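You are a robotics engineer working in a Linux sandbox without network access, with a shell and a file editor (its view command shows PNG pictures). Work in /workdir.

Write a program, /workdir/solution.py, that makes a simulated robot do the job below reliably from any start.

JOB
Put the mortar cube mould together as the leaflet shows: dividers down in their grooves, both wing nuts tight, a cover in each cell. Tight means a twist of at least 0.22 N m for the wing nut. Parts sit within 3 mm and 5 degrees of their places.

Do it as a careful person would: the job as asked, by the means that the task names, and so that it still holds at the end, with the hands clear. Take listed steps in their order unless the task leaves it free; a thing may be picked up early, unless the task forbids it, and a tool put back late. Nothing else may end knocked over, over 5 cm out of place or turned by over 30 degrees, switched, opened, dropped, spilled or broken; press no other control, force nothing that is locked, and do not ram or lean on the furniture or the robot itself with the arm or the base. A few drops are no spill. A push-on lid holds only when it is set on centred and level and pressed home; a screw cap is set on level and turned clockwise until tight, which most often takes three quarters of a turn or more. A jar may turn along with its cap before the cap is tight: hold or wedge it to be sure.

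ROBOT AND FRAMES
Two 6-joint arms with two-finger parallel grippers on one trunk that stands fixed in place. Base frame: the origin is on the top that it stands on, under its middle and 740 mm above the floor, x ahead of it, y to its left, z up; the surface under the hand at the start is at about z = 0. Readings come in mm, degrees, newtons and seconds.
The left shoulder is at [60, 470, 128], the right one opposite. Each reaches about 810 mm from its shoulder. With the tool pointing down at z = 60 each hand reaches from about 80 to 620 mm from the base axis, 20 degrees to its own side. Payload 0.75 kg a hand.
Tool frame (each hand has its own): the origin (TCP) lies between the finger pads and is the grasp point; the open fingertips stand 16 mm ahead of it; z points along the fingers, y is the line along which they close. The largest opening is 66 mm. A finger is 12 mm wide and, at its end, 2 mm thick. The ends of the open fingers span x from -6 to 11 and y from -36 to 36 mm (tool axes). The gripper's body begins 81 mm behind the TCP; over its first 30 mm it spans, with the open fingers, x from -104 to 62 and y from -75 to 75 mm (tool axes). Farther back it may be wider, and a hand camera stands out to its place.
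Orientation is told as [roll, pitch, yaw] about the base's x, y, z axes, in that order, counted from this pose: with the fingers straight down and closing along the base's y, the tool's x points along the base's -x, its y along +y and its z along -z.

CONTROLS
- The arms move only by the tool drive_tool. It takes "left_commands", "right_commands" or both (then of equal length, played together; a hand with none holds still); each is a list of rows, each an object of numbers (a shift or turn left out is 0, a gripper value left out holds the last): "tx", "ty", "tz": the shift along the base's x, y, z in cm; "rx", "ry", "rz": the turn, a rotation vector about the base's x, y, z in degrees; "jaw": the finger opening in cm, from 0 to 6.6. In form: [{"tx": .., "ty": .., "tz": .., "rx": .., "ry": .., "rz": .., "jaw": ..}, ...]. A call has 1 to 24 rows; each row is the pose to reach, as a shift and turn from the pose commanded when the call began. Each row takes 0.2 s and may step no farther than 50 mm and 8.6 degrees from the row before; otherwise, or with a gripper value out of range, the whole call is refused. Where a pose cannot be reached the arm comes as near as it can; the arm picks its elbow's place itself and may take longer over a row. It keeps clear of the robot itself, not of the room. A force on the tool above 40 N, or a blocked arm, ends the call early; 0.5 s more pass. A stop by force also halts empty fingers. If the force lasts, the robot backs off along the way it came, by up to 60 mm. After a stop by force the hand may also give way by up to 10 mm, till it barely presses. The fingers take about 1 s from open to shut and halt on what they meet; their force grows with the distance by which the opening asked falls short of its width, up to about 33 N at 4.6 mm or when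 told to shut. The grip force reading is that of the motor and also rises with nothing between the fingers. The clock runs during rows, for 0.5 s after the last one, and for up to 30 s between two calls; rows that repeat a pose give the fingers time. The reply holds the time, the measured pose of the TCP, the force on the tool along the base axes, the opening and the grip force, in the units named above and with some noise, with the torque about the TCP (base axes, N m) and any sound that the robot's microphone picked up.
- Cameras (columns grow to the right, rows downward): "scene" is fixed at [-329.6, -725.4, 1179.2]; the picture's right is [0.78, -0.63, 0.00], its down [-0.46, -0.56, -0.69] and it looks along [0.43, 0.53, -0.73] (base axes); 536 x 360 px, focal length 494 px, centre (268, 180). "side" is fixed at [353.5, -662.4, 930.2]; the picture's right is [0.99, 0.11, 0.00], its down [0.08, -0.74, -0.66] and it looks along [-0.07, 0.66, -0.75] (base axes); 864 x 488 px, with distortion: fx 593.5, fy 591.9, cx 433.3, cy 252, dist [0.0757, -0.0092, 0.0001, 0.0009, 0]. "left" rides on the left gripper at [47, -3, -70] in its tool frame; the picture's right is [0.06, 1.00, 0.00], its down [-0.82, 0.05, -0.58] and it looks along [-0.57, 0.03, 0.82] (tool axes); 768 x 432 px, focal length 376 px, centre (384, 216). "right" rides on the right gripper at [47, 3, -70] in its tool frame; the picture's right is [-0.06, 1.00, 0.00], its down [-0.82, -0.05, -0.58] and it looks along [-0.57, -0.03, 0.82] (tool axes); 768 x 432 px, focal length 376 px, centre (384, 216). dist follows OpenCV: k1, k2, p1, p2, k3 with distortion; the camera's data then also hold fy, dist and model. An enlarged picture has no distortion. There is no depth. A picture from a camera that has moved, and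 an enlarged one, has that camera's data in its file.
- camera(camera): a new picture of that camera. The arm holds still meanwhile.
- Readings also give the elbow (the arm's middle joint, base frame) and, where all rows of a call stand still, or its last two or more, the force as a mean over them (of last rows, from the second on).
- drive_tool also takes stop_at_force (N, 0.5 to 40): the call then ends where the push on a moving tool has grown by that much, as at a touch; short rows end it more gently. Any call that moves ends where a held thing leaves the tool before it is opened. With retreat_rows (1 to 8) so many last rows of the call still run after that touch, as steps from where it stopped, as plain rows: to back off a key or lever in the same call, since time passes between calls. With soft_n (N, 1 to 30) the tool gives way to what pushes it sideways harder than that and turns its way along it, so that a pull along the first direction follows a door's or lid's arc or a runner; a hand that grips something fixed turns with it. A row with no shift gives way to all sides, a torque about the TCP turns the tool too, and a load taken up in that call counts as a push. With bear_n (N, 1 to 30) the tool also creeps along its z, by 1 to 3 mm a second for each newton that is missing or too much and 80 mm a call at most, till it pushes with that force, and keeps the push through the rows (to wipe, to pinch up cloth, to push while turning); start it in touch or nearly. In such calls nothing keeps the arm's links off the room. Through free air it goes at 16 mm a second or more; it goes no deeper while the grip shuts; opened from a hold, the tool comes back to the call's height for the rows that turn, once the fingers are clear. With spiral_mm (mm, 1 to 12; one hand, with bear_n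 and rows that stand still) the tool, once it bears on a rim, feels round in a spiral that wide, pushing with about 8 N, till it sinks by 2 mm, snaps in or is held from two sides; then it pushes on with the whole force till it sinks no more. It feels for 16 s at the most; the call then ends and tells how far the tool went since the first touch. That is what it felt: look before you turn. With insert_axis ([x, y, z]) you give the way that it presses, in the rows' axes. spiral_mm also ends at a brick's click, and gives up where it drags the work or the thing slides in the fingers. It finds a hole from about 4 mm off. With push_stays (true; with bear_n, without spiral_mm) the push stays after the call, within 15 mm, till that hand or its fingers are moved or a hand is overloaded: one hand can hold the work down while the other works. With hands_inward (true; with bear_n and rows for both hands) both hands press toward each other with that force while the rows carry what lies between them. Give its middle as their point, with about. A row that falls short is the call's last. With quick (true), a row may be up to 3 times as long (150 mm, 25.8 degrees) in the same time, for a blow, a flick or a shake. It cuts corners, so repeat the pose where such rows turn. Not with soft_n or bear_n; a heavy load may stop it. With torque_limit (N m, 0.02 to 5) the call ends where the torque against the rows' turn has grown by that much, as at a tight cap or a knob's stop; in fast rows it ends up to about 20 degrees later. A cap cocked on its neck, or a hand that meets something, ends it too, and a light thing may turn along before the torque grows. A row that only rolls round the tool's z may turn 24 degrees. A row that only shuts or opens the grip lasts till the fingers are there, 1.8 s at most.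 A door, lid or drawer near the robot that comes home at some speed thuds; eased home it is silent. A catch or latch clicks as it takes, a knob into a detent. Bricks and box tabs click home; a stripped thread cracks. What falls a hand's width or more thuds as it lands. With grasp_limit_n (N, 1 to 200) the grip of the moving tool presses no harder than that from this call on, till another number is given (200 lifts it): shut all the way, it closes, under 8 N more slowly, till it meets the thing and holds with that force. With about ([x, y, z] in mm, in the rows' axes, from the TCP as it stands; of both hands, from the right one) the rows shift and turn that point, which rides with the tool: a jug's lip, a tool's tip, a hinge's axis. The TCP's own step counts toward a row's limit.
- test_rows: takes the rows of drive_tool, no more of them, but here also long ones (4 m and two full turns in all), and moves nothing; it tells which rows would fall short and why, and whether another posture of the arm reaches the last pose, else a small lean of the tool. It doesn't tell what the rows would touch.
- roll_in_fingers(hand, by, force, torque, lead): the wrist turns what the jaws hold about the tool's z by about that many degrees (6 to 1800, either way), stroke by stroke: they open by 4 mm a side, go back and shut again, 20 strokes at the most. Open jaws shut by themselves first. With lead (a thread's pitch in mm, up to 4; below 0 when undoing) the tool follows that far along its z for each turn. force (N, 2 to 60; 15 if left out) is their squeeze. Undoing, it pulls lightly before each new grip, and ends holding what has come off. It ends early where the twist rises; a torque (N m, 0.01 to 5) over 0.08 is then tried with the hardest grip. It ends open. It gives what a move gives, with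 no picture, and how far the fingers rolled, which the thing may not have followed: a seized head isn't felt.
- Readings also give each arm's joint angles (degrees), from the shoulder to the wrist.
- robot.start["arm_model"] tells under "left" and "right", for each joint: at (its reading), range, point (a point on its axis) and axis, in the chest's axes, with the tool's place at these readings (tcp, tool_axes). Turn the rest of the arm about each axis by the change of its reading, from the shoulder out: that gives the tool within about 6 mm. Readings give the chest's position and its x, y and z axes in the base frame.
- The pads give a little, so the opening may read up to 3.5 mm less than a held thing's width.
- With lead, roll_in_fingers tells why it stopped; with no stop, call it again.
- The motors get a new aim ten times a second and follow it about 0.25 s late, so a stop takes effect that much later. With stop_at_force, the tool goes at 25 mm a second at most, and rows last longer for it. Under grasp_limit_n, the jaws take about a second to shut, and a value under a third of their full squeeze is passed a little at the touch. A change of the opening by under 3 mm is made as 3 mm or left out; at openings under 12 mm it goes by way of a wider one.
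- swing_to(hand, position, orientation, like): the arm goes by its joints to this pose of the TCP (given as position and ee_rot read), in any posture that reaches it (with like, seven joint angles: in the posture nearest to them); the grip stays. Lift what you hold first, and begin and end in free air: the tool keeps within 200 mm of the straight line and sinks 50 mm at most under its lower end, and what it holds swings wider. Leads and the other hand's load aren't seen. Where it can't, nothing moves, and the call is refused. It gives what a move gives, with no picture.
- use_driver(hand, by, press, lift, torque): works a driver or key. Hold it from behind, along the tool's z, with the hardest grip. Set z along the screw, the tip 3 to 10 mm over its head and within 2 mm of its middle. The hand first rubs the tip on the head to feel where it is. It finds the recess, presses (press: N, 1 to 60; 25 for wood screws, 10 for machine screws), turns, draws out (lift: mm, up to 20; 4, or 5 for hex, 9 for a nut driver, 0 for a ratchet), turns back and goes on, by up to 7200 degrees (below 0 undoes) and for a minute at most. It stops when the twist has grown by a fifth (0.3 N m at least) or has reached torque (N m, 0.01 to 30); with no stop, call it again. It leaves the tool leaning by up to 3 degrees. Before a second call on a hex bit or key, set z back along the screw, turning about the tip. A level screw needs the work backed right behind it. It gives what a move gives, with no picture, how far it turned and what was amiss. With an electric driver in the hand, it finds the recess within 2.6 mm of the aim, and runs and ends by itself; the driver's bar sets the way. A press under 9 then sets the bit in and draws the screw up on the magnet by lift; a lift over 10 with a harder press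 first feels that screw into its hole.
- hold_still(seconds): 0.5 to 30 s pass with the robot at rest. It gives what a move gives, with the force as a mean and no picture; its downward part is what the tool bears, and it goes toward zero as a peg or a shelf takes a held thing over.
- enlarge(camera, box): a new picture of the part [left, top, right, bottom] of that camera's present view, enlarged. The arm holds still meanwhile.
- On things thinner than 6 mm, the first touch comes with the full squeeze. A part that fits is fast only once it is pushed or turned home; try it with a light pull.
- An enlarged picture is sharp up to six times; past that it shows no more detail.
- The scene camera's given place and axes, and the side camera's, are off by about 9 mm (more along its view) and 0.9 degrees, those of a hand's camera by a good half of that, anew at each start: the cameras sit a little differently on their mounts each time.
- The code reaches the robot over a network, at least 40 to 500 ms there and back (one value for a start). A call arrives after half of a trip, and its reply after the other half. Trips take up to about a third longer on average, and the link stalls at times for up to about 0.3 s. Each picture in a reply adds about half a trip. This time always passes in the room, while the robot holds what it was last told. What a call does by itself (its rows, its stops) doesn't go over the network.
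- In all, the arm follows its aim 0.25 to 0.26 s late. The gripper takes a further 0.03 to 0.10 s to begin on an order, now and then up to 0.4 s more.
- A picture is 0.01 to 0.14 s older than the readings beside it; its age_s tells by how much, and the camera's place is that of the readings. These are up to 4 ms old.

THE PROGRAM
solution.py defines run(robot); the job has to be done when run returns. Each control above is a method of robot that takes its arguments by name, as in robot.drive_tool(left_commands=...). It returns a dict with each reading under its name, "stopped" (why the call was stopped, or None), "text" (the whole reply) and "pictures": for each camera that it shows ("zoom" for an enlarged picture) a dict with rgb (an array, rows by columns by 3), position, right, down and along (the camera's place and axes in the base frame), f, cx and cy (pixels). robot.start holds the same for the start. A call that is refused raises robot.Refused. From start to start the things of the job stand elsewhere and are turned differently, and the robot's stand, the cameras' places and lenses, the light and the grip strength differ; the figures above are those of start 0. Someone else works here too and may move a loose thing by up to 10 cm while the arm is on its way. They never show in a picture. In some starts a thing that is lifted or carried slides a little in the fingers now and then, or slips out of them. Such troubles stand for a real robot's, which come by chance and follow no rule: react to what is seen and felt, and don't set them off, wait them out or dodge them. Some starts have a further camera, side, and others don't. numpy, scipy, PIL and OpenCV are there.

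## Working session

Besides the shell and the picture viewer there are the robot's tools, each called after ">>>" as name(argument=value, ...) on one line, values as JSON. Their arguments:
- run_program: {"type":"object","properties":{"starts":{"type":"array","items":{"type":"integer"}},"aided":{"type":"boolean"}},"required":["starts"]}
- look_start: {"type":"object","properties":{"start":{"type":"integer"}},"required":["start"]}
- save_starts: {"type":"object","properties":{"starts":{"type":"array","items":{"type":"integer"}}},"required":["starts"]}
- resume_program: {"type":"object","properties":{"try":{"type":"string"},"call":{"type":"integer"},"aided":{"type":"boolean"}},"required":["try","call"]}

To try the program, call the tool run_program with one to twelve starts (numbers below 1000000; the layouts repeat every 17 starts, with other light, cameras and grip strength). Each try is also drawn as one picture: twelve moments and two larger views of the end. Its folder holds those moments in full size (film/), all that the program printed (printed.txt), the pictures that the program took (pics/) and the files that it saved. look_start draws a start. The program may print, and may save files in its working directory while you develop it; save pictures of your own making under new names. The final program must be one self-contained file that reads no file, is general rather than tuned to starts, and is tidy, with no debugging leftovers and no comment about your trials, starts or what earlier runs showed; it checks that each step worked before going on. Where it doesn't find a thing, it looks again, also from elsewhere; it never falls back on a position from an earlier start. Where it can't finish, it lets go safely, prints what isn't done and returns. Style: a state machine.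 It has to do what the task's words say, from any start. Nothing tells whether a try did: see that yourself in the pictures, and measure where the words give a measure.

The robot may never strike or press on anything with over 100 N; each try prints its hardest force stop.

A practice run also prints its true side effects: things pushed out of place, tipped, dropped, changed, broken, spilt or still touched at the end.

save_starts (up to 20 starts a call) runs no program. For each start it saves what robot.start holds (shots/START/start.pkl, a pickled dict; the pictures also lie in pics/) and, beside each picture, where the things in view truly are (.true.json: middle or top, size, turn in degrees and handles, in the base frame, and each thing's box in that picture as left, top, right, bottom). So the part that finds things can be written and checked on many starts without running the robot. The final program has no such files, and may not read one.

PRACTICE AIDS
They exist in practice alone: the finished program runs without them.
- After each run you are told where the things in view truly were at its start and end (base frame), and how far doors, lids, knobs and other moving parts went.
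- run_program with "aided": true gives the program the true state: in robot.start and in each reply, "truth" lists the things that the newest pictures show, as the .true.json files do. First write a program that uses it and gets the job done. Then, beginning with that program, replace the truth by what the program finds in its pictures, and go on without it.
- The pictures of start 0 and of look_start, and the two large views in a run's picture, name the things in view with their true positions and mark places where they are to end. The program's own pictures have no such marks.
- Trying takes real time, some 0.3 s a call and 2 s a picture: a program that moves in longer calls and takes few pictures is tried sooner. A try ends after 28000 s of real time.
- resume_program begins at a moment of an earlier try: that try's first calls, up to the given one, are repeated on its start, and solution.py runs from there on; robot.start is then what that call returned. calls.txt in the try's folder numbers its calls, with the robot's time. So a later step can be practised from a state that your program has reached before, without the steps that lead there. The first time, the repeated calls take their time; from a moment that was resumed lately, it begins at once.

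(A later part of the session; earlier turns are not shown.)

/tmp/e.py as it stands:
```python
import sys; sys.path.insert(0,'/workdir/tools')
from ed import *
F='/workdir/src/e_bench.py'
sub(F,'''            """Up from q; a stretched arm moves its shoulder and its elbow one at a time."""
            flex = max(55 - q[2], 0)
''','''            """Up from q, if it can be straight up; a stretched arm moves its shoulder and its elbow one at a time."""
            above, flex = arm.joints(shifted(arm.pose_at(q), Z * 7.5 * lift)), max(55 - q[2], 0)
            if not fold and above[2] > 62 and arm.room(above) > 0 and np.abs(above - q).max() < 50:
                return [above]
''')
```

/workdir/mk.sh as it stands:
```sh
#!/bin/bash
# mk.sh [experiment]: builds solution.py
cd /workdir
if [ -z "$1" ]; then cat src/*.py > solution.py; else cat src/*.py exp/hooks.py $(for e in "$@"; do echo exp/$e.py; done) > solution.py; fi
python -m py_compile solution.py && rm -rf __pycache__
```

```bash
cd /workdir; cp -r src backup/src_1050; cat exp/dbg.py exp/hooks.py; cat tools/sum.py tools/lg.sh; ls runs | tail -20
```

```text
import sys, traceback, os
LOGF=open('log.txt','w',buffering=1); NOW=dict(t=0,n=0,truth=None,fit=None,state='x')
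def log(*a): print('%4d %6.1f'%(NOW['n'],NOW['t']),*a,file=LOGF)
_print=print
def print(*a,**k):
    if 'file' in k: return _print(*a,**k)
    log('**',*a)
    NOW['said']=NOW.get('said',0)+(not str(a[0]).startswith('a '))
    if not str(a[0]).startswith('a ') and 'dropped' not in a[0] and (NOW['said']<6 or str(a[0])[:3] in('The','Not')): _print('%d'%NOW['t'],str(a[0])[:60])
def v(x,n=1): return '['+' '.join('%.*f'%(n,a) for a in np.ravel(x))+']'
class Spy:
    def __init__(s,r): s.r=r; s.Refused=r.Refused; s.start=r.start
    def __getattr__(s,name):
        def f(**k):
            NOW['n']+=1
            r=getattr(s.r,name)(**k); NOW['t']=r.get('time_s',NOW['t'])
            if r.get('truth'): NOW['truth']=r['truth']
            if r['stopped']: log('STOP',name,r['stopped'])
            if name=='test_rows' and 'short' in r['text']: log('   test',r['text'][:200])
            extra=[l for l in r['text'].split('\n') if not re.match(r'(left_|right_|chest|time_s|left joints|right joints)',l)]
            extra=[l for l in extra if not l.startswith('stop')]
            if name in('drive_tool','hold_still') and extra: log('   text',extra)
            return r
        return f
_fit=Fit.__init__
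def fit_init(self,*a,**k):
    _fit(self,*a,**k); NOW['fit']=self; NOW['fits']=NOW.get('fits',0)+1
Fit.__init__=fit_init
def true_of(part):
    c=carry(part.T,part.shape.middle); L=[t for t in NOW['truth'] or () if KIND.get(t['name']) is part.shape]
    if not L: return ''
    t=min(L,key=lambda t:norm(c-t['centre'])); return 'truth %s yaw %s tilt %s (me %s %.0f)'%(t['centre'],t.get('yaw'),t.get('tilt'),v(c,0),yaw_of(part.T))
_look=Bench.look
def look(self,arm,part=None,doubt=None,scene=False):
    h=arm.T; was=part.pose.T if part else None; NOW['fits']=0; lost={p:p.lost for p in self.kit}; t0=time.process_time()
    os.makedirs('looks',exist_ok=True); NOW['small']=True; dump((self,arm,part,doubt,scene,NOW['state']),None,'looks/%04d.pkl'%NOW['n']); NOW['small']=False; n0=NOW['n']
    view=_look(self,arm,part,doubt,scene); f=NOW['fit']; fits=NOW['fits']; pickle.dump(NOW['truth'],open('looks/%04d.tru'%n0,'wb'))
    views=[view]+[x for x in {id(e.view):e.view for e in f.edges}.values() if x is not view]; f=Fit(views,[],1); NOW['fits']=fits
    snap(NOW['state'],f,views)
    s='  look#%d x%d %s hand %s sup %s %.1fs'%(COUNT[0],NOW['fits'],arm.name[0],v(step_between(h,arm.T)),v(f.support(),2),time.process_time()-t0)
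    if part: s+=' | %s %s sup %s gap %.1f %s'%(part.shape.name,v(step_between(was,part.pose.T)),v([*f.support([part]),f.weakest([part])],2),arm.gap,true_of(part))
    log(s)
    for p in self.kit:
        if p.lost!=lost[p]: log('   LOST' if p.lost else '   BACK',p.shape.name,v(p.T[:3,3],0),v(f.support(self.group(p)),2))
    return view
Bench.look=look
_disc=Bench.discover
def discover(self,view,far=False,**k):
    m=self.missing(); t0=time.process_time(); _disc(self,view,far,**k)
    if m:
        log('  discover %.1fs'%(time.process_time()-t0),[(p.shape.name,v(p.T[:3,3],0)) for p in m if not p.lost],'missing',[p.shape.name for p in self.missing()],v(self.leaflet.T[:2,3],0) if far and self.leaflet else '')
        if far: view.bodies=[p for p in self.kit if not p.lost]; snap('far',Fit([view],[],1),[view])
Bench.discover=discover
_al=Bench.align_scene
def align(self,views,free):
    T=self.overhead.T; _al(self,views,free); log('  scene',v(step_between(T,self.overhead.T),2),v(NOW['fit'].support(),2))
Bench.align_scene=align
_plan=Job.plan
def plan(self,*a):
    t0=time.process_time(); _plan(self,*a); m=self.move
    log('  plan %s %s at %s -> %s %s tilt %.0f/%.0f q3 %.0f/%.0f cost %.1f early %d %.1fs'%(m.part.shape.name,m.arm.name,v(m.part.T[:3,3],0),'seat' if m.seat.on else 'SPOT',v(m.place[:3,3],0),angle(m.taking()[:3,2],-Z),angle(m.setting(0)[:3,2],-Z),m.arm.joints(m.taking())[2],m.arm.joints(m.setting(0))[2],m.cost,m.early,time.process_time()-t0))
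Job.plan=plan
_lower=Job.lower
def lower(self,aside):
    log('  entry',v(step_between(self.move.place,self.move.part.T))); r=_lower(self,aside); log('  lower',r,v(step_between(self.move.place,self.move.part.T)),'F',v(self.move.arm.force)); return r
Job.lower=lower
_slide=Arm.slide
def slide(self,T,*a,**k):
    q0,g=self.q,self.joints(T); _slide(self,T,*a,**k)
    if NOW['state']=='insert': log('     slide',v(-self.miss(T)[0]),'dq',v(g-q0,2),'err',v(self.q-g,2),'F',v(self.force,0),'' if k.get('free',True) else 'push')
Arm.slide=slide
_takes=Seat.takes
def takes(self,part):
    T=part.T; r=_takes(self,part); log('  takes',r,min((step_between(P,T) for P in self.places()),key=lambda o:abs(o[5])).round(1)); return r
Seat.takes=takes
_roll=Wrench.roll
def roll(self,end):
    q=self.arm.q[5]; r=_roll(self,end); log('  roll %s tilt %.0f %.0f->%.0f of %.0f twist %.2f turned %.0f'%(self.arm.name[0],angle(self.axis,-Z),q,self.arm.q[5],end,self.arm.twist,self.turned),r); return r
Wrench.roll=roll
GLOBALS={id(x):k for k,x in list(globals().items()) if isinstance(x,Shape) or k=='UPRIGHT'}
class Pk(pickle.Pickler):
    def persistent_id(s,o):
        if isinstance(o,Spy): return 'robot'
        if NOW.get('small') and isinstance(o,np.ndarray) and o.size>100000: return ('img',o.shape)
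        return GLOBALS.get(id(o))
class Up(pickle.Unpickler):
    def persistent_load(s,k): return NOW['robot'] if k=='robot' else globals()[k]
    def find_class(s,m,n): return globals()[n] if n in globals() and 'numpy' not in m else super().find_class(m,n)
import types
def dump(job,name,path=None):
    mod=sys.modules.setdefault(Job.__module__,types.ModuleType(Job.__module__))
    for k,x in list(globals().items()):
        if isinstance(x,type) and x.__module__==Job.__module__ and getattr(mod,k,None) is not x: setattr(mod,k,x)
    Pk(open(path or 'job_%04d_%s.pkl'%(NOW['n'],name),'wb')).dump(job)
def wrap_state(name):
    old=getattr(Job,name)
    def f(self):
        NOW['state']=name
        if name in('choose','carry','insert') and not(name=='choose' and self.open_seats and self.open_seats[0].shape is COVER and not self.tight and NOW['n']%4):
            try: dump(self,name)
            except Exception as e: log('dump failed',repr(e))
        if name!='choose': log(name.upper())
        if UNTIL and UNTIL(self): return State.DONE
        return old(self)
    setattr(Job,name,f)
UNTIL=RESUME=None
for s_ in State:
    if s_ is not State.DONE: wrap_state(s_.name.lower())
_follow=Arm.follow
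def follow(self,path,*a,**k):
    q=self.q
    try: _follow(self,path,*a,**k)
    except Trouble:
        log('   from',v(q),'to',v(path[-1]),'rows',len(path),'row4',v(path[min(3,len(path)-1)]),'now',v(self.q),'F',v(self.force)); raise
Arm.follow=follow
def run(robot):
    NOW['robot']=robot=Spy(robot)
    try:
        if not RESUME: return Job(robot).run()
        job=Up(open(RESUME,'rb')).load(); name=RESUME[:-4].split('_')[-1]; NOW['n']=int(RESUME.split('_')[-2])
        job.survey=lambda: (job.__dict__.pop('survey'),State[name.upper()])[1]
        job.run()
    except Exception: log(traceback.format_exc()); raise
_route=Bench.route
def route(self,arm,goal,jaw=None):
    q=arm.q
    try: _route(self,arm,goal,jaw)
    finally:
        if np.abs(arm.q-goal).max()>2.5: log('   route from',v(q),'goal',v(goal),'now',v(arm.q),'F',v(arm.force))
Bench.route=route
_rum=Bench.rummage
def rummage(self,view,part,place,*a):
    t0=time.process_time(); _rum(self,view,part,place,*a); log('  rummage',part.shape.name,v(place,0),'none' if part.lost else '%s up %s yaw %.0f free %s'%(v(part.middle,0),v(part.T[2,:3],2),yaw_of(part.T),part.pose.sigma.all()),'%.0fs'%(time.process_time()-t0),true_of(part))
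Bench.rummage=rummage
import pickle, time
np.set_printoptions(precision=2,suppress=True,linewidth=200)
KIND={'mould plate':PLATE,'mould wall':WALL,'divider':DIVIDER,'filling collar':COLLAR,'spacer':SPACER,'wing nut':NUT,'cell cover':COVER,'slotted block':RACK}
def draw(fit,view,k=1):
    im=(255*(view.rgb/255.)**0.75).astype(np.uint8); im=cv2.resize(im,None,fx=k,fy=k,interpolation=cv2.INTER_CUBIC)
    for e in fit.edges:
        if e.view is view:
            p=view.project(carry(e.body.T,e.local))[0]
            for (u,v),m in zip(p,e.matches()): cv2.circle(im,(int((u+.5)*k*16-8),int((v+.5)*k*16-8)),14,(0,255,0) if m>.4 else (255,0,0),-1,cv2.LINE_AA,4)
    return im
def true_T(t):
    x,y,z=t['centre']
    if t['name']=='wing nut' and t['tilt']>45: return flat(x,y,t['yaw'],z)@frame(R=turn(X*90))@frame((0,0,-12))
    return flat(x,y,t['yaw'],t['foot_top_z'][0])
#HOOKS
COUNT=[0]; LOG=[]; CAMS={}
def snap(tag,fit,views=None):
    for v in views or {id(e.view):e.view for e in fit.edges}.values():
        COUNT[0]+=1; cv2.imwrite('%03d_%s.jpg'%(COUNT[0],tag),draw(fit,v)[...,::-1])
def raw(robot,cam,tag,box=None):
    r=robot.enlarge(camera=cam,box=[float(b) for b in box]) if box is not None else robot.camera(camera=cam)
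    p=list(r['pictures'].values())[0]; COUNT[0]+=1; cv2.imwrite('%03d_%s.jpg'%(COUNT[0],tag),(255*(p['rgb'][...,::-1]/255.)**.75).astype(np.uint8)); return p
def peek(robot,P,tag,k=6,cam='side'):
    c=CAMS.get(cam) or CAMS.setdefault(cam,robot.camera(camera=cam)['pictures'][cam]); d=np.array(P)-c['position']; z=d@c['along']; h,w=c['rgb'].shape[:2]
    u=np.clip(c['cx']+c['f']*(d@c['right'])/z,w/k/2,w-w/k/2); v=np.clip(c['cy']+c['f']*(d@c['down'])/z,h/k/2,h-h/k/2)
    return raw(robot,cam,tag,[u-w/k/2,v-h/k/2,u+w/k/2,v+h/k/2])
def from_truth(b,robot):
    for t in robot.start['truth']:
        if t['name'] in KIND:
            s=KIND[t['name']]; b.parts.append(Part(s,true_T(t),flatly(.5,.5),np.eye(4)))
    D=b.all(DIVIDER)
    if not b.all(RACK) and len(D)==4:
        c=np.mean([d.T[:3,3] for d in D],0); b.parts.append(Part(RACK,flat(c[0],c[1],yaw_of(D[0].T)),flatly(.5,.5)))
    b.fixtures+=[Body(LEAFLET,flat(540,100,0)),Body(block_shape((150,-1000,0),(560,-322,60)),np.eye(4)),Body(block_shape((-120,max(590,max(carry(p.T,p.shape.points)[:,1].max() for p in b.parts)+15),0),(900,900,900)),np.eye(4))]
def calibrate(b,arms=None):
    plate=b.all(PLATE)[0].T[:3,3]
    for arm in arms or b.arms:
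        f=b.find_camera(arm); print(arm.name,'mount',step_between(arm.mount.prior,arm.mount.T),arm.mount.doubt,np.array(f.support()))
        side=np.array([330,380,0.]) if arm.side>0 else np.array([350,-200,0.])
        for point,roll,dist,tilt in ((side,0,330,0),((plate+side)/2,-50,330,0),(plate,0,300,0),(plate,70,280,20),(side,140,280,0),(plate,-70,260,20),(side,-130,260,0)):
            T=b.gaze(arm,point,roll,dist,tilt)
            if arm.room(arm.joints(T))<0: print('skip'); continue
            b.travel(arm,T); t=time.time(); before=arm.T; f=b.look(arm,rounds=4)
            print(arm.name,'miss',step_between(T,before),'fix',step_between(before,arm.T),np.array(f.support()),'%.1fs'%(time.time()-t))
        b.park(arm)
SHAPES={s.name:s for s in KIND.values()}
def state(b):
    return dict(arms=[(a.calibration.errors,a.calibration.spread,a.calibration.sightings,a.mount.T,a.aim,a.jaw) for a in b.arms],over=b.overhead.T,
      parts=[(p.shape.name,p.T,p.rest,p.fitted) for p in b.parts])
def restore(b,s):
    for a,(e,sp,si,m,aim,jaw) in zip(b.arms,s['arms']):
        a.calibration.errors,a.calibration.spread,a.calibration.sightings=e,sp,si; a.mount.T=m; a.aim=aim; a.jaw=jaw; a.hand.T=a.T
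    b.overhead.T=s['over']
    for n,T,rest,fitted in s['parts']:
        b.parts.append(Part(SHAPES[n],T,flatly(.5,.5),rest)); b.parts[-1].fitted=fitted
    pl=b.all(PLATE)[0]
    for p in b.parts:
        if p.fitted: p.put(p.T,(.3,.3),pl.pose)
def keep(view):
    LOG.append(dict(pic=dict(rgb=view.rgb,f=view.f,cx=view.centre[0]+.5,cy=view.centre[1]+.5),T=view.T,bodies=[(x.shape.name,x.T) for x in view.bodies],screens=[(x.shape.name,x.T) for x in view.screens]))
import sys,glob,re
for d in sorted(glob.glob('/workdir/runs/%s*'%sys.argv[1])):
    L=open(d+'/log.txt').read().split('\n'); print('==',d.split('/')[-1],int(d.split('start')[-1])%17,L[-2][:90])
    c=0; lows=[]
    for l in L[:-2]:
        if '** a ' in l: c+=1
        elif re.search(r'\*\*|LOST|heard|Traceback|-> SPOT|lower False|discover.*\[\(.*\] missing \[\] $',l): print('  [%d]'%c,re.sub(r'\s+',' ',l.replace('; the commanded pose is now the measured one','').replace('the readings are from after the stop',''))[:150])
#!/bin/bash
# lg.sh run pattern lines: the log from the first match on, without small talk
awk -v p="$2" '$0~p{f=1} f' /workdir/runs/$1*/log.txt | grep -v "takes\|  slide\|route from\|RECOVER\|  roll\|   from " | sed 's/  */ /g; s/hand \[[^]]*\] //' | cut -c1-${4:-140} | head -$3
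049_start147
049_start148
049_start149
049_start152
049_start167
050_start171
051_start170
051_start172
051_start173
051_start174
051_start175
051_start177
051_start178
051_start181
051_start182
051_start184
052_start173
053_start173
054_start173
055_start173
```

```bash
cd /workdir; cat src/e_bench.py
```

```text
# ---------------------------------------------------------------- what stands on the bench

# The shifts and turns, in the tool's axes, that flat pads leave to a part.
SLIPS = np.array([1, 0, 1, 0, 1, 0])
APPROACH = 45.0


class Part(Body):
    """A thing at its pose on the table, on another thing or in a hand.

    A lost part keeps the pose where it was last thought to be.
    """

    def __init__(self, shape):
        self.shape, self.pose = shape, Pose(UPRIGHT, (0, 0))
        self.put(frame(X * 5000), (0, 0))
        self.lost, self.handled, self.seat, self.support, self.falls = True, False, None, 0.0, []

    def put(self, T, sigma, on=None, rest=UPRIGHT):
        """T is told in the base frame; on carries it from now on, and sigma is told for T before the step rest."""
        self.on = on
        self.pose.expect((inv(on.T) if on else np.eye(4)) @ T @ inv(rest), sigma)
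        self.chain = (on, self.pose, rest) if on else (self.pose, rest)

    def lay(self, T, shift, twist):
        """Put it on the table under T, with so many mm and degrees of doubt. A nut on its side may have rolled."""
        T, rest = settled(self.shape, T)
        sigma, self.seat = flatly(shift, twist), None
        if self.shape is NUT and abs(rest[2, 2]) < 0.1:
            sigma[4], rest = 7, shifted(rest, -Z * rest[2, 3])
        self.put(T, sigma, rest=rest)

    def leave(self, T):
        """Put it at T, where it has fallen: on the table if that agrees, and else free in all ways."""
        self.lay(T, 2, 2)
        if np.abs(carry(self.T, self.shape.points) - carry(T, self.shape.points))[:, 2].max() > 3:
            self.put(T, (2, 3), rest=frame(-self.shape.middle))

    def vanish(self):
        """It has fallen from the hand; all that is known is where."""
        self.falls = [self.middle]
        self.put(shifted(self.T, X * 5000), (0, 0))

    def likelier(self, T):
        """T, or the pose upside down that looks the same, whichever is more like the pose that it had."""
        if self.shape in REVERSIBLE and 2 * T[2, 2] + T[:3, 0] @ self.T[:3, 0] < 0:
            return T @ frame(2 * self.shape.middle, spin(Y, 180))
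        return T

    @property
    def haunts(self):
        """Where to look for it first: where it last seemed to be, and where it has fallen from the hand."""
        return [self.middle][:int(self.middle[0] < 1000)] + [place for place in self.falls if norm(place - self.middle) > 40]

    def doubt(self, shift, twist):
        """Its present doubt, but so many mm and degrees at least in the ways that it can move."""
        return np.maximum(self.pose.doubt, np.repeat([shift, twist], 3)) * (self.pose.sigma > 0)


class Terrain:
    """The height of everything on the bench, as maps that are grown by some margins."""

    CELL, CORNER, SIZE = 1.5, np.array([-120.0, -640.0]), (640, 950)
    MARGINS = np.array([1.5, 4.5, 12.0, 24.0])

    def __init__(self, bodies):
        height, maps, grown = np.full(self.SIZE[::-1], -99, np.float32), [], 0
        for points in sorted((carry(b.T, s.points) for b in bodies for s in b.shape.solids), key=lambda p: p[:, 2].max()):
            outline = cv2.convexHull(((points[:, :2] - self.CORNER) / self.CELL * 16).astype(np.int32))
            cv2.fillConvexPoly(height, outline, float(points[:, 2].max()), shift=4)
        for margin in self.MARGINS:
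            across = 2 * round((margin - grown) / self.CELL) + 1
            height, grown = cv2.dilate(height, cv2.getStructuringElement(cv2.MORPH_ELLIPSE, (across, across))), margin
            maps.append(height + 0.8 * margin)
        self.maps = np.stack(maps, -1).reshape(-1, len(maps))

    def _over(self, poses, points):
        """Batch by batch: the heights of the points at these poses, and those of the maps under them."""
        points = np.c_[points, np.ones(len(points))].T.astype(np.float32)
        for some in np.array_split(poses.reshape(-1, 4, 4).astype(np.float32), poses.size // 8000 + 1):
            x, y, z = np.moveaxis(some[:, :3] @ points, 1, 0)
            column, row = ((((v - corner) / self.CELL + 0.5).astype(np.int32)).clip(0, size - 1)
                           for v, corner, size in zip((x, y), self.CORNER, self.SIZE))
            yield z, self.maps[row * self.SIZE[0] + column]

    def room(self, poses, points):
        """For each pose: the widest margin that the points keep from everything, and their least height."""
        rooms = [(np.r_[0, self.MARGINS][(z[..., None] > maps).all(1).sum(1)], z.min(1)) for z, maps in self._over(poses, points)]
        return np.concatenate(rooms, 1).reshape(2, *poses.shape[:-2])

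    def rise(self, hands, opening):
        """By how much each hand has to be raised for its fingers to be just clear of what is under them."""
        return np.concatenate([(maps[..., 0].clip(1.2) + 0.1 - z).max(1).clip(0)
                               for z, maps in self._over(hands, finger_skin(opening))])

    def hand_room(self, hands, opening):
        """The margins of the fingers and of the palm, with the table counted in."""
        margin, lowest = self.room(hands, finger_skin(opening))
        return margin * (lowest > 0.5), np.minimum(*self.room(hands, PALM.skin))


class Bench:
    """The robot's knowledge of the things around it, and the looks that keep it true."""

    AREA = (30, -380), (680, 620)
    CLIMBS = (0, 0), (6, 0), (9, 0), (12, 0), (16, 0), (20, 0), (20, 12), (30, 0), (35, 20)

    def __init__(self, robot):
        self.robot, self.arms = robot, [Arm(robot, "left"), Arm(robot, "right")]
        self.kit = [Part(shape) for shape, count in KIT.items() for _ in range(count)]
        (self.plate,), (rack,) = self.all(PLATE), self.all(RACK)
        for divider, x in zip(self.all(DIVIDER), RACK_SLOTS):
            divider.put(rack.T @ flat(x, 0, 0, RACK_FLOOR), (0.5, 1, 0.2, 0.2, 1, 0.5), rack.pose)
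        self.leaflet, self.extent = None, np.array([(60.0, -200), (540, 575)])
        self.scene = robot.camera(camera="scene")["pictures"]["scene"]
        self.overhead = Pose(camera_frame(self.scene), (11, 0.7))

    def all(self, shape):
        return [p for p in self.kit if p.shape is shape]

    def group(self, part):
        """A part and what it carries."""
        return [part] + [p for p in self.kit if p.on is part.pose]

    def missing(self):
        """The lost parts, without those that are lost with what carries them."""
        lost = [p for p in self.kit if p.lost]
        return [p for p in lost if not any(p.on is other.pose for other in lost)]

    def mark(self, part, lost):
        for member in self.group(part):
            member.lost = lost
        if not lost:
            self.take_in(part)

    def take_in(self, body):
        """Count the table as free up to where this body stands."""
        points = np.vstack([self.extent, carry(body.T, body.shape.points)[:, :2]])
        self.extent = np.array([points.min(0), points.max(0)])

    def fixtures(self):
        shift = np.mean([arm.calibration.shift for arm in self.arms], 0)
        return [Body(STAND, frame(shift))] + [self.leaflet] * bool(self.leaflet)

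    def borders(self):
        """What may stand beyond the kit: the room's walls, and other work to the right."""
        right, (back, left) = self.extent[0, 1] - 18, self.extent[1] + 18
        foot = self.leaflet.T[0, 3] if self.leaflet else back
        blocks = [((-200, left, 0), (1000, 1000, 900)), ((back, -1000, 0), (1000, 1000, 900)),
                  ((150, -1000, 0), (back, right, 60)), ((150, -1000, 0), (back, right - 100, 100)),
                  ((foot, -1000, 0), (1000, right - 60, 300))]
        return [Body(block_shape(low, high), UPRIGHT) for low, high in blocks]

    def terrain(self, but=None):
        away = [but] + [arm.held for arm in self.arms]
        return Terrain([p for p in self.kit if p not in away] + self.fixtures() + self.borders())

    def furnish(self, view, through=None):
        """Tell a view what stands in it; through is the arm whose camera it is."""
        view.bodies, view.screens = list(self.kit), self.fixtures()
        for arm in self.arms:
            hand = gripper(arm.hand, arm.gap)
            view.screens += hand[:2] if arm is through else hand + arm.limbs()
        return view

    def hand_view(self, arm):
        return self.furnish(View(self.robot.camera(camera=arm.name)["pictures"][arm.name], arm.hand, arm.mount), arm)

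    def enlarged(self, low, high):
        return self.robot.enlarge(camera="scene", box=[*map(float, low), *map(float, high)])["pictures"]["zoom"]

    def scene_view(self, point, zoom):
        """An enlarged picture of the scene camera round a point."""
        whole = View(self.scene, self.overhead)
        half = whole.size / zoom / 2
        middle = whole.project(point)[0].clip(half, whole.size - half)
        return self.furnish(View(self.enlarged(middle - half, middle + half), self.overhead))

    def overview(self):
        """All that the scene camera sees, put together from nine enlarged pictures at one exposure."""
        whole = self.robot.camera(camera="scene")["pictures"]["scene"]["rgb"]
        height, width = whole.shape[:2]
        rgb, third = cv2.resize(whole, None, fx=3, fy=3).astype(np.float32), np.array([width, height]) / 3
        for i, j in itertools.product((2, 1, 0), repeat=2):
            tile, patch = self.enlarged(third * (i, j), third * (i + 1, j + 1)), rgb[j * height:, i * width:][:height, :width]
            patch[:] = tile["rgb"] * np.median((patch + 1) / (tile["rgb"] + 1.0), (0, 1))
        return self.furnish(View(tile | {"rgb": rgb}, self.overhead))

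    def find_leaflet(self, view):
        """Find the leaflet on its stand, which is in the way of hands and cameras."""
        self.leaflet = None
        self.furnish(view).bodies = []
        for _, T in Search(view, *self.AREA).guesses(Pattern([(LEAFLET, UPRIGHT)], 360), 1):
            pose = Pose(T, flatly(8, 1))
            view.bodies = [Body(LEAFLET, pose)]
            Fit([view], [pose])
            self.leaflet = Body(LEAFLET, pose.T)
            self.take_in(self.leaflet)
        self.furnish(view)

    def gaps(self, body):
        """The things near a body whose places are known, each with its distance from it."""
        return [(p, body.distance(p) if away > 5 else -5) for p in [p for p in self.kit if not p.lost] + self.fixtures()[:1]
                if (away := norm(body.middle - p.middle)) < body.shape.radius + p.shape.radius]

    def discover(self, view, far=False, least=0.52):
        """Find lost parts on the table that a view supports at least so well.

        From far off, a place where one was missed is passed over.
        """
        if not self.missing():
            return
        view.bodies = [p for p in self.kit if not p.lost]
        search = Search(view, *self.AREA)
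        for shape in KIT:
            wanted = [p for p in self.missing() if p.shape is shape]
            missed, finds = [p.middle for p in wanted if far], []
            rests = unlike(shape, rests_of(shape)) if any(p.handled for p in wanted) else LAID_OUT[shape]
            for rest in rests if wanted else ():
                members = [(p.shape, rest @ inv(wanted[0].T) @ p.T) for p in self.group(wanted[0])]
                pattern = Pattern(members, shape.period if rest is UPRIGHT and len(members) == 1 else 360)
                finds += [(weight, T @ rest) for weight, T in search.finds(pattern, len(wanted) + 3, least)]
            for _, T in sorted(finds, key=lambda find: -find[0]):
                found = Body(shape, T)
                if wanted and all(gap > -2 for _, gap in self.gaps(found)) and all(norm(found.middle - m) > 8 for m in missed):
                    part = min(wanted, key=lambda p: norm(p.middle - found.middle))
                    wanted.remove(part)
                    part.lay(part.likelier(T), 2.5, 2)
                    self.mark(part, False)
                    for member in self.group(part):
                        search.cover(member)

    def rummage(self, view, part, place, least=0.66):
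        """Find a lost part near a place, however it lies and whatever it lies on."""
        shape, view.bodies = part.shape, [p for p in self.kit if not p.lost]
        known, table = view.bodies, Search(view, *self.AREA).table
        view.bodies = [p for p in known if p.shape is shape]
        search = Search(view, place[:2] - 100, place[:2] + 100, table)
        guesses = [(score, T @ raised) for tumble in tumbles_of(shape) for height in (4, 45)
                   for raised in [shifted(tumble, Z * height)]
                   for score, T in search.guesses(Pattern([(shape, raised)], 360), 2, 0.1)]
        views = [copy.copy(view), self.scene_view(place, 3.5)]
        for view in views:
            view.screens = view.screens + known

        def trial(T, jolt=0):
            """The worth of a fit from near T, whether it can be believed, and its pose.

            The part has to rest on something, and only a clear sight of it outweighs a thing that it may have pushed away.
            """
            pose = Pose(nudge(T @ frame(shape.middle), jolt * Fit.random.normal(0, [4] * 3 + [700 / shape.radius] * 3)), (4, 9))
            ray = Pose(frame(R=views[0].T[:3, :3]), (0, 0, 12, 0, 0, 0))
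            body = Body(shape, ray, inv(ray.T), pose, frame(-shape.middle))
            for view in views:
                view.bodies = [body]
            fit = Fit(views, [pose, ray])
            (support, length), gaps = fit.support(), self.gaps(body)
            borne = min([carry(body.T, shape.points)[:, 2].min()] + [gap for _, gap in gaps]) < 4
            possible = borne and all(gap > -2 or support > 0.85 and p.shape is not shape for p, gap in gaps)
            return (support - 0.5 + 0.1 * possible) * length, possible and support > least and fit.weakest([body]) > 0.5, body.T

        trials = [trial(T) for _, T in sorted(guesses, key=lambda guess: -guess[0])[:24]]
        for rank in [0, 1, 2, 3] * 8 if len(trials) > 3 else ():
            trials.append(trial(sorted(trials, key=lambda each: -each[0])[rank][2], jolt=1))
        if finds := [each for each in trials if each[1]]:
            part.leave(part.likelier(max(finds, key=lambda find: find[0])[2]))
            self.mark(part, False)

    def align_scene(self, views, free):
        """Fit the scene camera to the parts, or with free both to each other."""
        parts = [p for p in self.kit if not p.lost]
        loose = [p for p in parts if free and not p.on]
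        for part in loose:
            part.lay(part.T, 12, 2)
        for view in views:
            view.bodies = parts
        self.overhead.expect(self.overhead.T, (11, 0.7) if free else (5, 0.3))
        Fit(views, [self.overhead] + [p.pose for p in loose])
        for part in loose:
            part.lay(part.T, *((0.15, 0.1) if part is self.plate else (2.5, 1.5)))

    def look(self, arm, part=None, doubt=None, scene=False):
        """Fit the hand and the things in sight to new pictures; what they don't bear out counts as lost.

        A part that is asked for may be off by its given doubt or some times more, a loose wall may face
        the other way, and a held part may have slid or swung between the pads. Gives the hand's view.
        """
        views = [self.hand_view(arm)]
        if scene:
            views.append(self.scene_view(part.middle, 4 if part.shape.radius > 80 else 6))
        shown = [p for p in self.kit if p is part or any(len(Edges(view, p, 12)) > 3 for view in views)]
        known = [p for p in shown if not p.lost]
        before = {p.pose: (p.pose.T, p.doubt(0.15, 0.1)) for p in shown}
        before[arm.hand] = arm.T, 1.5 * arm.calibration.doubt(arm.q) + np.repeat([0.5, 0.1], 3) * (1 + arm.load / 2)
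        guesses = [(1, 0, 0, UPRIGHT), (0.7, 1.5, 0.02, UPRIGHT), (0.7, 4, 0.05, UPRIGHT)]
        if not arm.calibration.ready:
            guesses[1:1] = [(0.8, 0, 0, UPRIGHT)] * 5
        elif arm.held:
            guesses += [(0.6, 2, 0.055, frame(-slide * SLIPS[:3] * arm.T[2, :3])) for slide in (11, 22)]
            guesses += [(0.55, 2, 0.055, frame(R=spin(Y, swing))) for swing in (20, -20, 35, -35, 50, -50)]
        elif part and part.shape is WALL and not part.on and part.T[2, 2] > 0.9:
            guesses.insert(1, (1, 1, 0.01, frame(R=spin(Z, 180))))
        trials, shares = [], [0]
        for wanted, more, handicap, change in guesses:
            if min(shares) > wanted:
                break
            for pose, (T, sigma) in before.items():
                pose.expect(T, sigma + more * np.repeat([0.7, 0.15], 3) * (pose is arm.hand))
            if part:
                part.pose.expect(part.pose.T @ change, np.multiply(doubt, 1 + more * (SLIPS if arm.held else 1)))
            fit = Fit(views, list(before))
            supports = {p: (*fit.support(self.group(p)), fit.weakest(self.group(p))) for p in shown}
            shares = [fit.support(known)[0]] + ([np.mean(supports[part][::2])] if part else [])
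            trials.append((np.mean(shares) - handicap, shares, supports, {pose: (pose.T, pose.spread) for pose in before}))
            _, shares, supports, after = max(trials, key=lambda trial: trial[0])
            if not known:
                break
        for pose, (T, spread) in after.items():
            pose.T, pose.spread = T, spread
        sure, missing = shares[0] > (0.55 if arm.calibration.ready else 0.68), self.missing()
        for p, (support, length, weakest) in supports.items():
            seen, much = support > 0.5 and weakest > 0.33, length > 60 + 1.2 * p.shape.radius
            if not (seen and sure):
                p.pose.expect(*before[p.pose])
            if p is part:
                p.support = min(support, weakest + 0.15)
                self.mark(p, not seen)
            elif much and p in missing and support > 0.65 and weakest > 0.5:
                self.mark(p, False)
            elif much and not p.on and support < 0.3 and (sure or arm.calibration.ready):
                self.mark(p, True)
        hand = arm.hand.T if sure else arm.T
        if shares[0] > 0.68 and not arm.held and arm.hand.doubt[3:].max() < 0.2:
            arm.calibration.learn(arm.q, arm.hand)
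        arm.seen_at(hand)
        return views[0]

    def route(self, arm, goal, jaw=None):
        """Take the hand, and what it holds, to these joint angles over everything in the way."""
        terrain, routes = self.terrain(), []
        points = [finger_skin(max(arm.gap, jaw or 0)), PALM.skin]
        if arm.held:
            points.append(carry(chained(arm.held.chain[1:]), arm.held.shape.skin))

        def room(q):
            margin, lowest = terrain.room(arm.pose_at(q), np.vstack(points))
            return np.minimum(margin, lowest / 2 - 6)

        def climb(q, lift, fold):
            """Up from q, if it can be straight up; a stretched arm moves its shoulder and its elbow one at a time."""
            above, flex = arm.joints(shifted(arm.pose_at(q), Z * 7.5 * lift)), max(55 - q[2], 0)
            if not fold and above[2] > 62 and arm.room(above) > 0 and np.abs(above - q).max() < 50:
                return [above]
            up, bends = lift + flex / 2, (0, flex, flex + fold) if flex else (fold,)
            return np.clip([q + [0, -up, bend, 0, up - bend, 0] for bend in bends], np.minimum(q, arm.low), arm.high)

        ends = room(np.array([arm.q, goal]))
        for lift, fold in self.CLIMBS:
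            marks = [arm.q, *climb(arm.q, lift, fold), *climb(goal, lift, fold)[::-1], goal]
            marks = np.vstack([np.linspace(a, b, 8) for a, b in zip(marks, marks[1:])])
            marks[1:, 1] = np.maximum(marks[1:, 1], arm.farthest_back(marks[1:]))
            way = np.r_[0, np.cumsum(arm.duration(marks) + 1e-6)]

            def at(shares):
                return np.array([np.interp(shares * way[-1], way, column) for column in marks.T]).T

            passed = at(np.linspace(0, 1, int(3 * way[-1]) + 3)[1:-1])
            gone = [np.max(np.abs(passed - q) * [1, 1, 1, 0.5, 0.5, 0.3], 1) for q in (arm.q, goal)]
            wanted = np.min([min(end, 0.4 * end) + degrees - 1 for end, degrees in zip(ends, gone)], 0).clip(max=24)
            margins = room(passed)
            spare = np.min(margins - wanted - 7 * (margins < 1))
            routes.append((spare, at(arm.eased(way[-1] * (2 if spare < -10 else 1)))))
            if spare >= 0:
                break
        spare, path = max(routes, key=lambda route: route[0])
        if spare < -20:
            raise Trouble("no clear way for the %s hand" % arm.name)
        for leg in np.split(path, [-7]) if len(path) > 24 else [path]:
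            arm.follow(leg, jaw)
        if np.abs(arm.q - goal).max() > 2.5:
            arm.slide(arm.pose_at(goal), 50)
        if np.abs(arm.q - goal).max() > 4:
            raise Trouble("the %s hand fell short" % arm.name)

    def back_off(self, arm):
        """Draw the hand back along its fingers till they are clear."""
        hands = arm.T @ frame(-np.outer(APPROACH + np.array([0, 20, 40]), Z))
        clear = (self.terrain().hand_room(hands, arm.gap)[0] > 4) & (arm.room(arm.joints(hands)) > 0)
        arm.slide(hands[np.argmax(clear)], 60)

    def park(self, but=None):
        """Take the arms out of each other's way and out of the scene camera's view."""
        for arm in self.arms:
            if arm is not but and np.abs(arm.q - arm.parked).max() > 4:
                self.route(arm, arm.parked)

    def reaches(self, arm, hands):
        self.park(but=arm)
        return arm.reaches(hands)

    def travel(self, arm, T, jaw=None):
        self.park(but=arm)
        self.route(arm, arm.joints(T), jaw)

    def gaze(self, arms, point, roll=0, distance=330):
        """Bring the camera of one of these arms to face a point, and give that arm; None where none can."""
        terrain = self.terrain()
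        for tilt, arm in itertools.product((0, -20, 20, -35, 35), arms):
            x, y, _ = point - arm.shoulder
            R = spin(Z, np.degrees(np.arctan2(y, x))) @ spin(Y, -tilt) @ spin(Z, roll) @ DOWN
            T = frame(point - R @ carry(arm.mount.T, Z * distance), R)
            if arm.room(arm.joints(T)) > 3 and min(terrain.hand_room(T, FULL_OPENING)) >= 24 and self.reaches(arm, [T]):
                self.travel(arm, T, FULL_OPENING)
                return arm
```

```bash
cd /workdir; ./mk.sh dbg drop walls && wc -l solution.py
```

```text
2585 solution.py
```

>>> run_program(starts=[187])

```text
start 187: the program ran to its end; ended at 651 s after 289 calls; force stops 0; side effects: none; picture: runs/056_start187/film.png
truly, at the start (base frame, mm): mould plate middle [352.0, 115.0, 49.0], turned -90.0 degrees; mould wall middle [521.0, 466.0, 25.0], turned -107.0 degrees; mould wall middle [478.0, 70.0, 25.0], turned 98.0 degrees; divider middle [217.0, 392.0, 31.0], turned -107.0 degrees; divider middle [206.0, 357.0, 31.0], turned -107.0 degrees; divider middle [196.0, 323.0, 31.0], turned -107.0 degrees; divider middle [186.0, 288.0, 31.0], turned -107.0 degrees; filling collar middle [284.0, -204.0, 10.0], turned -9.0 degrees; spacer middle [266.0, -26.0, 10.0], turned 116.0 degrees; spacer middle [472.0, -130.0, 10.0], turned -40.0 degrees; cell cover middle [217.0, 177.0, 20.0], turned -115.0 degrees; cell cover middle [298.0, 357.0, 20.0], turned 1.0 degrees; cell cover middle [387.0, 325.0, 20.0], turned 111.0 degrees; wing nut middle [151.0, 59.0, 9.0], turned -149.0 degrees; wing nut middle [416.0, -89.0, 9.0], turned -52.0 degrees; pier brick middle [438.0, -359.0, 17.0], turned 93.0 degrees
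truly, at the end (base frame, mm): mould plate middle [352.0, 115.0, 49.0], turned -90.0 degrees; mould wall middle [384.0, 114.0, 39.0], turned -90.0 degrees; mould wall middle [320.0, 115.0, 39.0], turned 90.0 degrees; divider middle [217.0, 392.0, 31.0], turned -107.0 degrees; divider middle [206.0, 357.0, 31.0], turned -107.0 degrees; divider middle [196.0, 323.0, 31.0], turned -107.0 degrees; divider middle [186.0, 288.0, 31.0], turned -107.0 degrees; filling collar middle [284.0, -204.0, 10.0], turned -9.0 degrees; spacer middle [266.0, -26.0, 10.0], turned 116.0 degrees; spacer middle [472.0, -130.0, 10.0], turned -40.0 degrees; cell cover middle [217.0, 177.0, 20.0], turned -115.0 degrees; cell cover middle [298.0, 357.0, 20.0], turned 1.0 degrees; cell cover middle [387.0, 325.0, 20.0], turned 111.0 degrees; wing nut middle [151.0, 59.0, 9.0], turned -149.0 degrees; wing nut middle [416.0, -89.0, 9.0], turned -52.0 degrees; keystone middle [474.0, -780.0, 36.0], turned -95.0 degrees
154 DROP wall
219 DROP wall
449 reach: the wall has moved
650 Not done: divider, divider, divider, divider, collar, spacer
```

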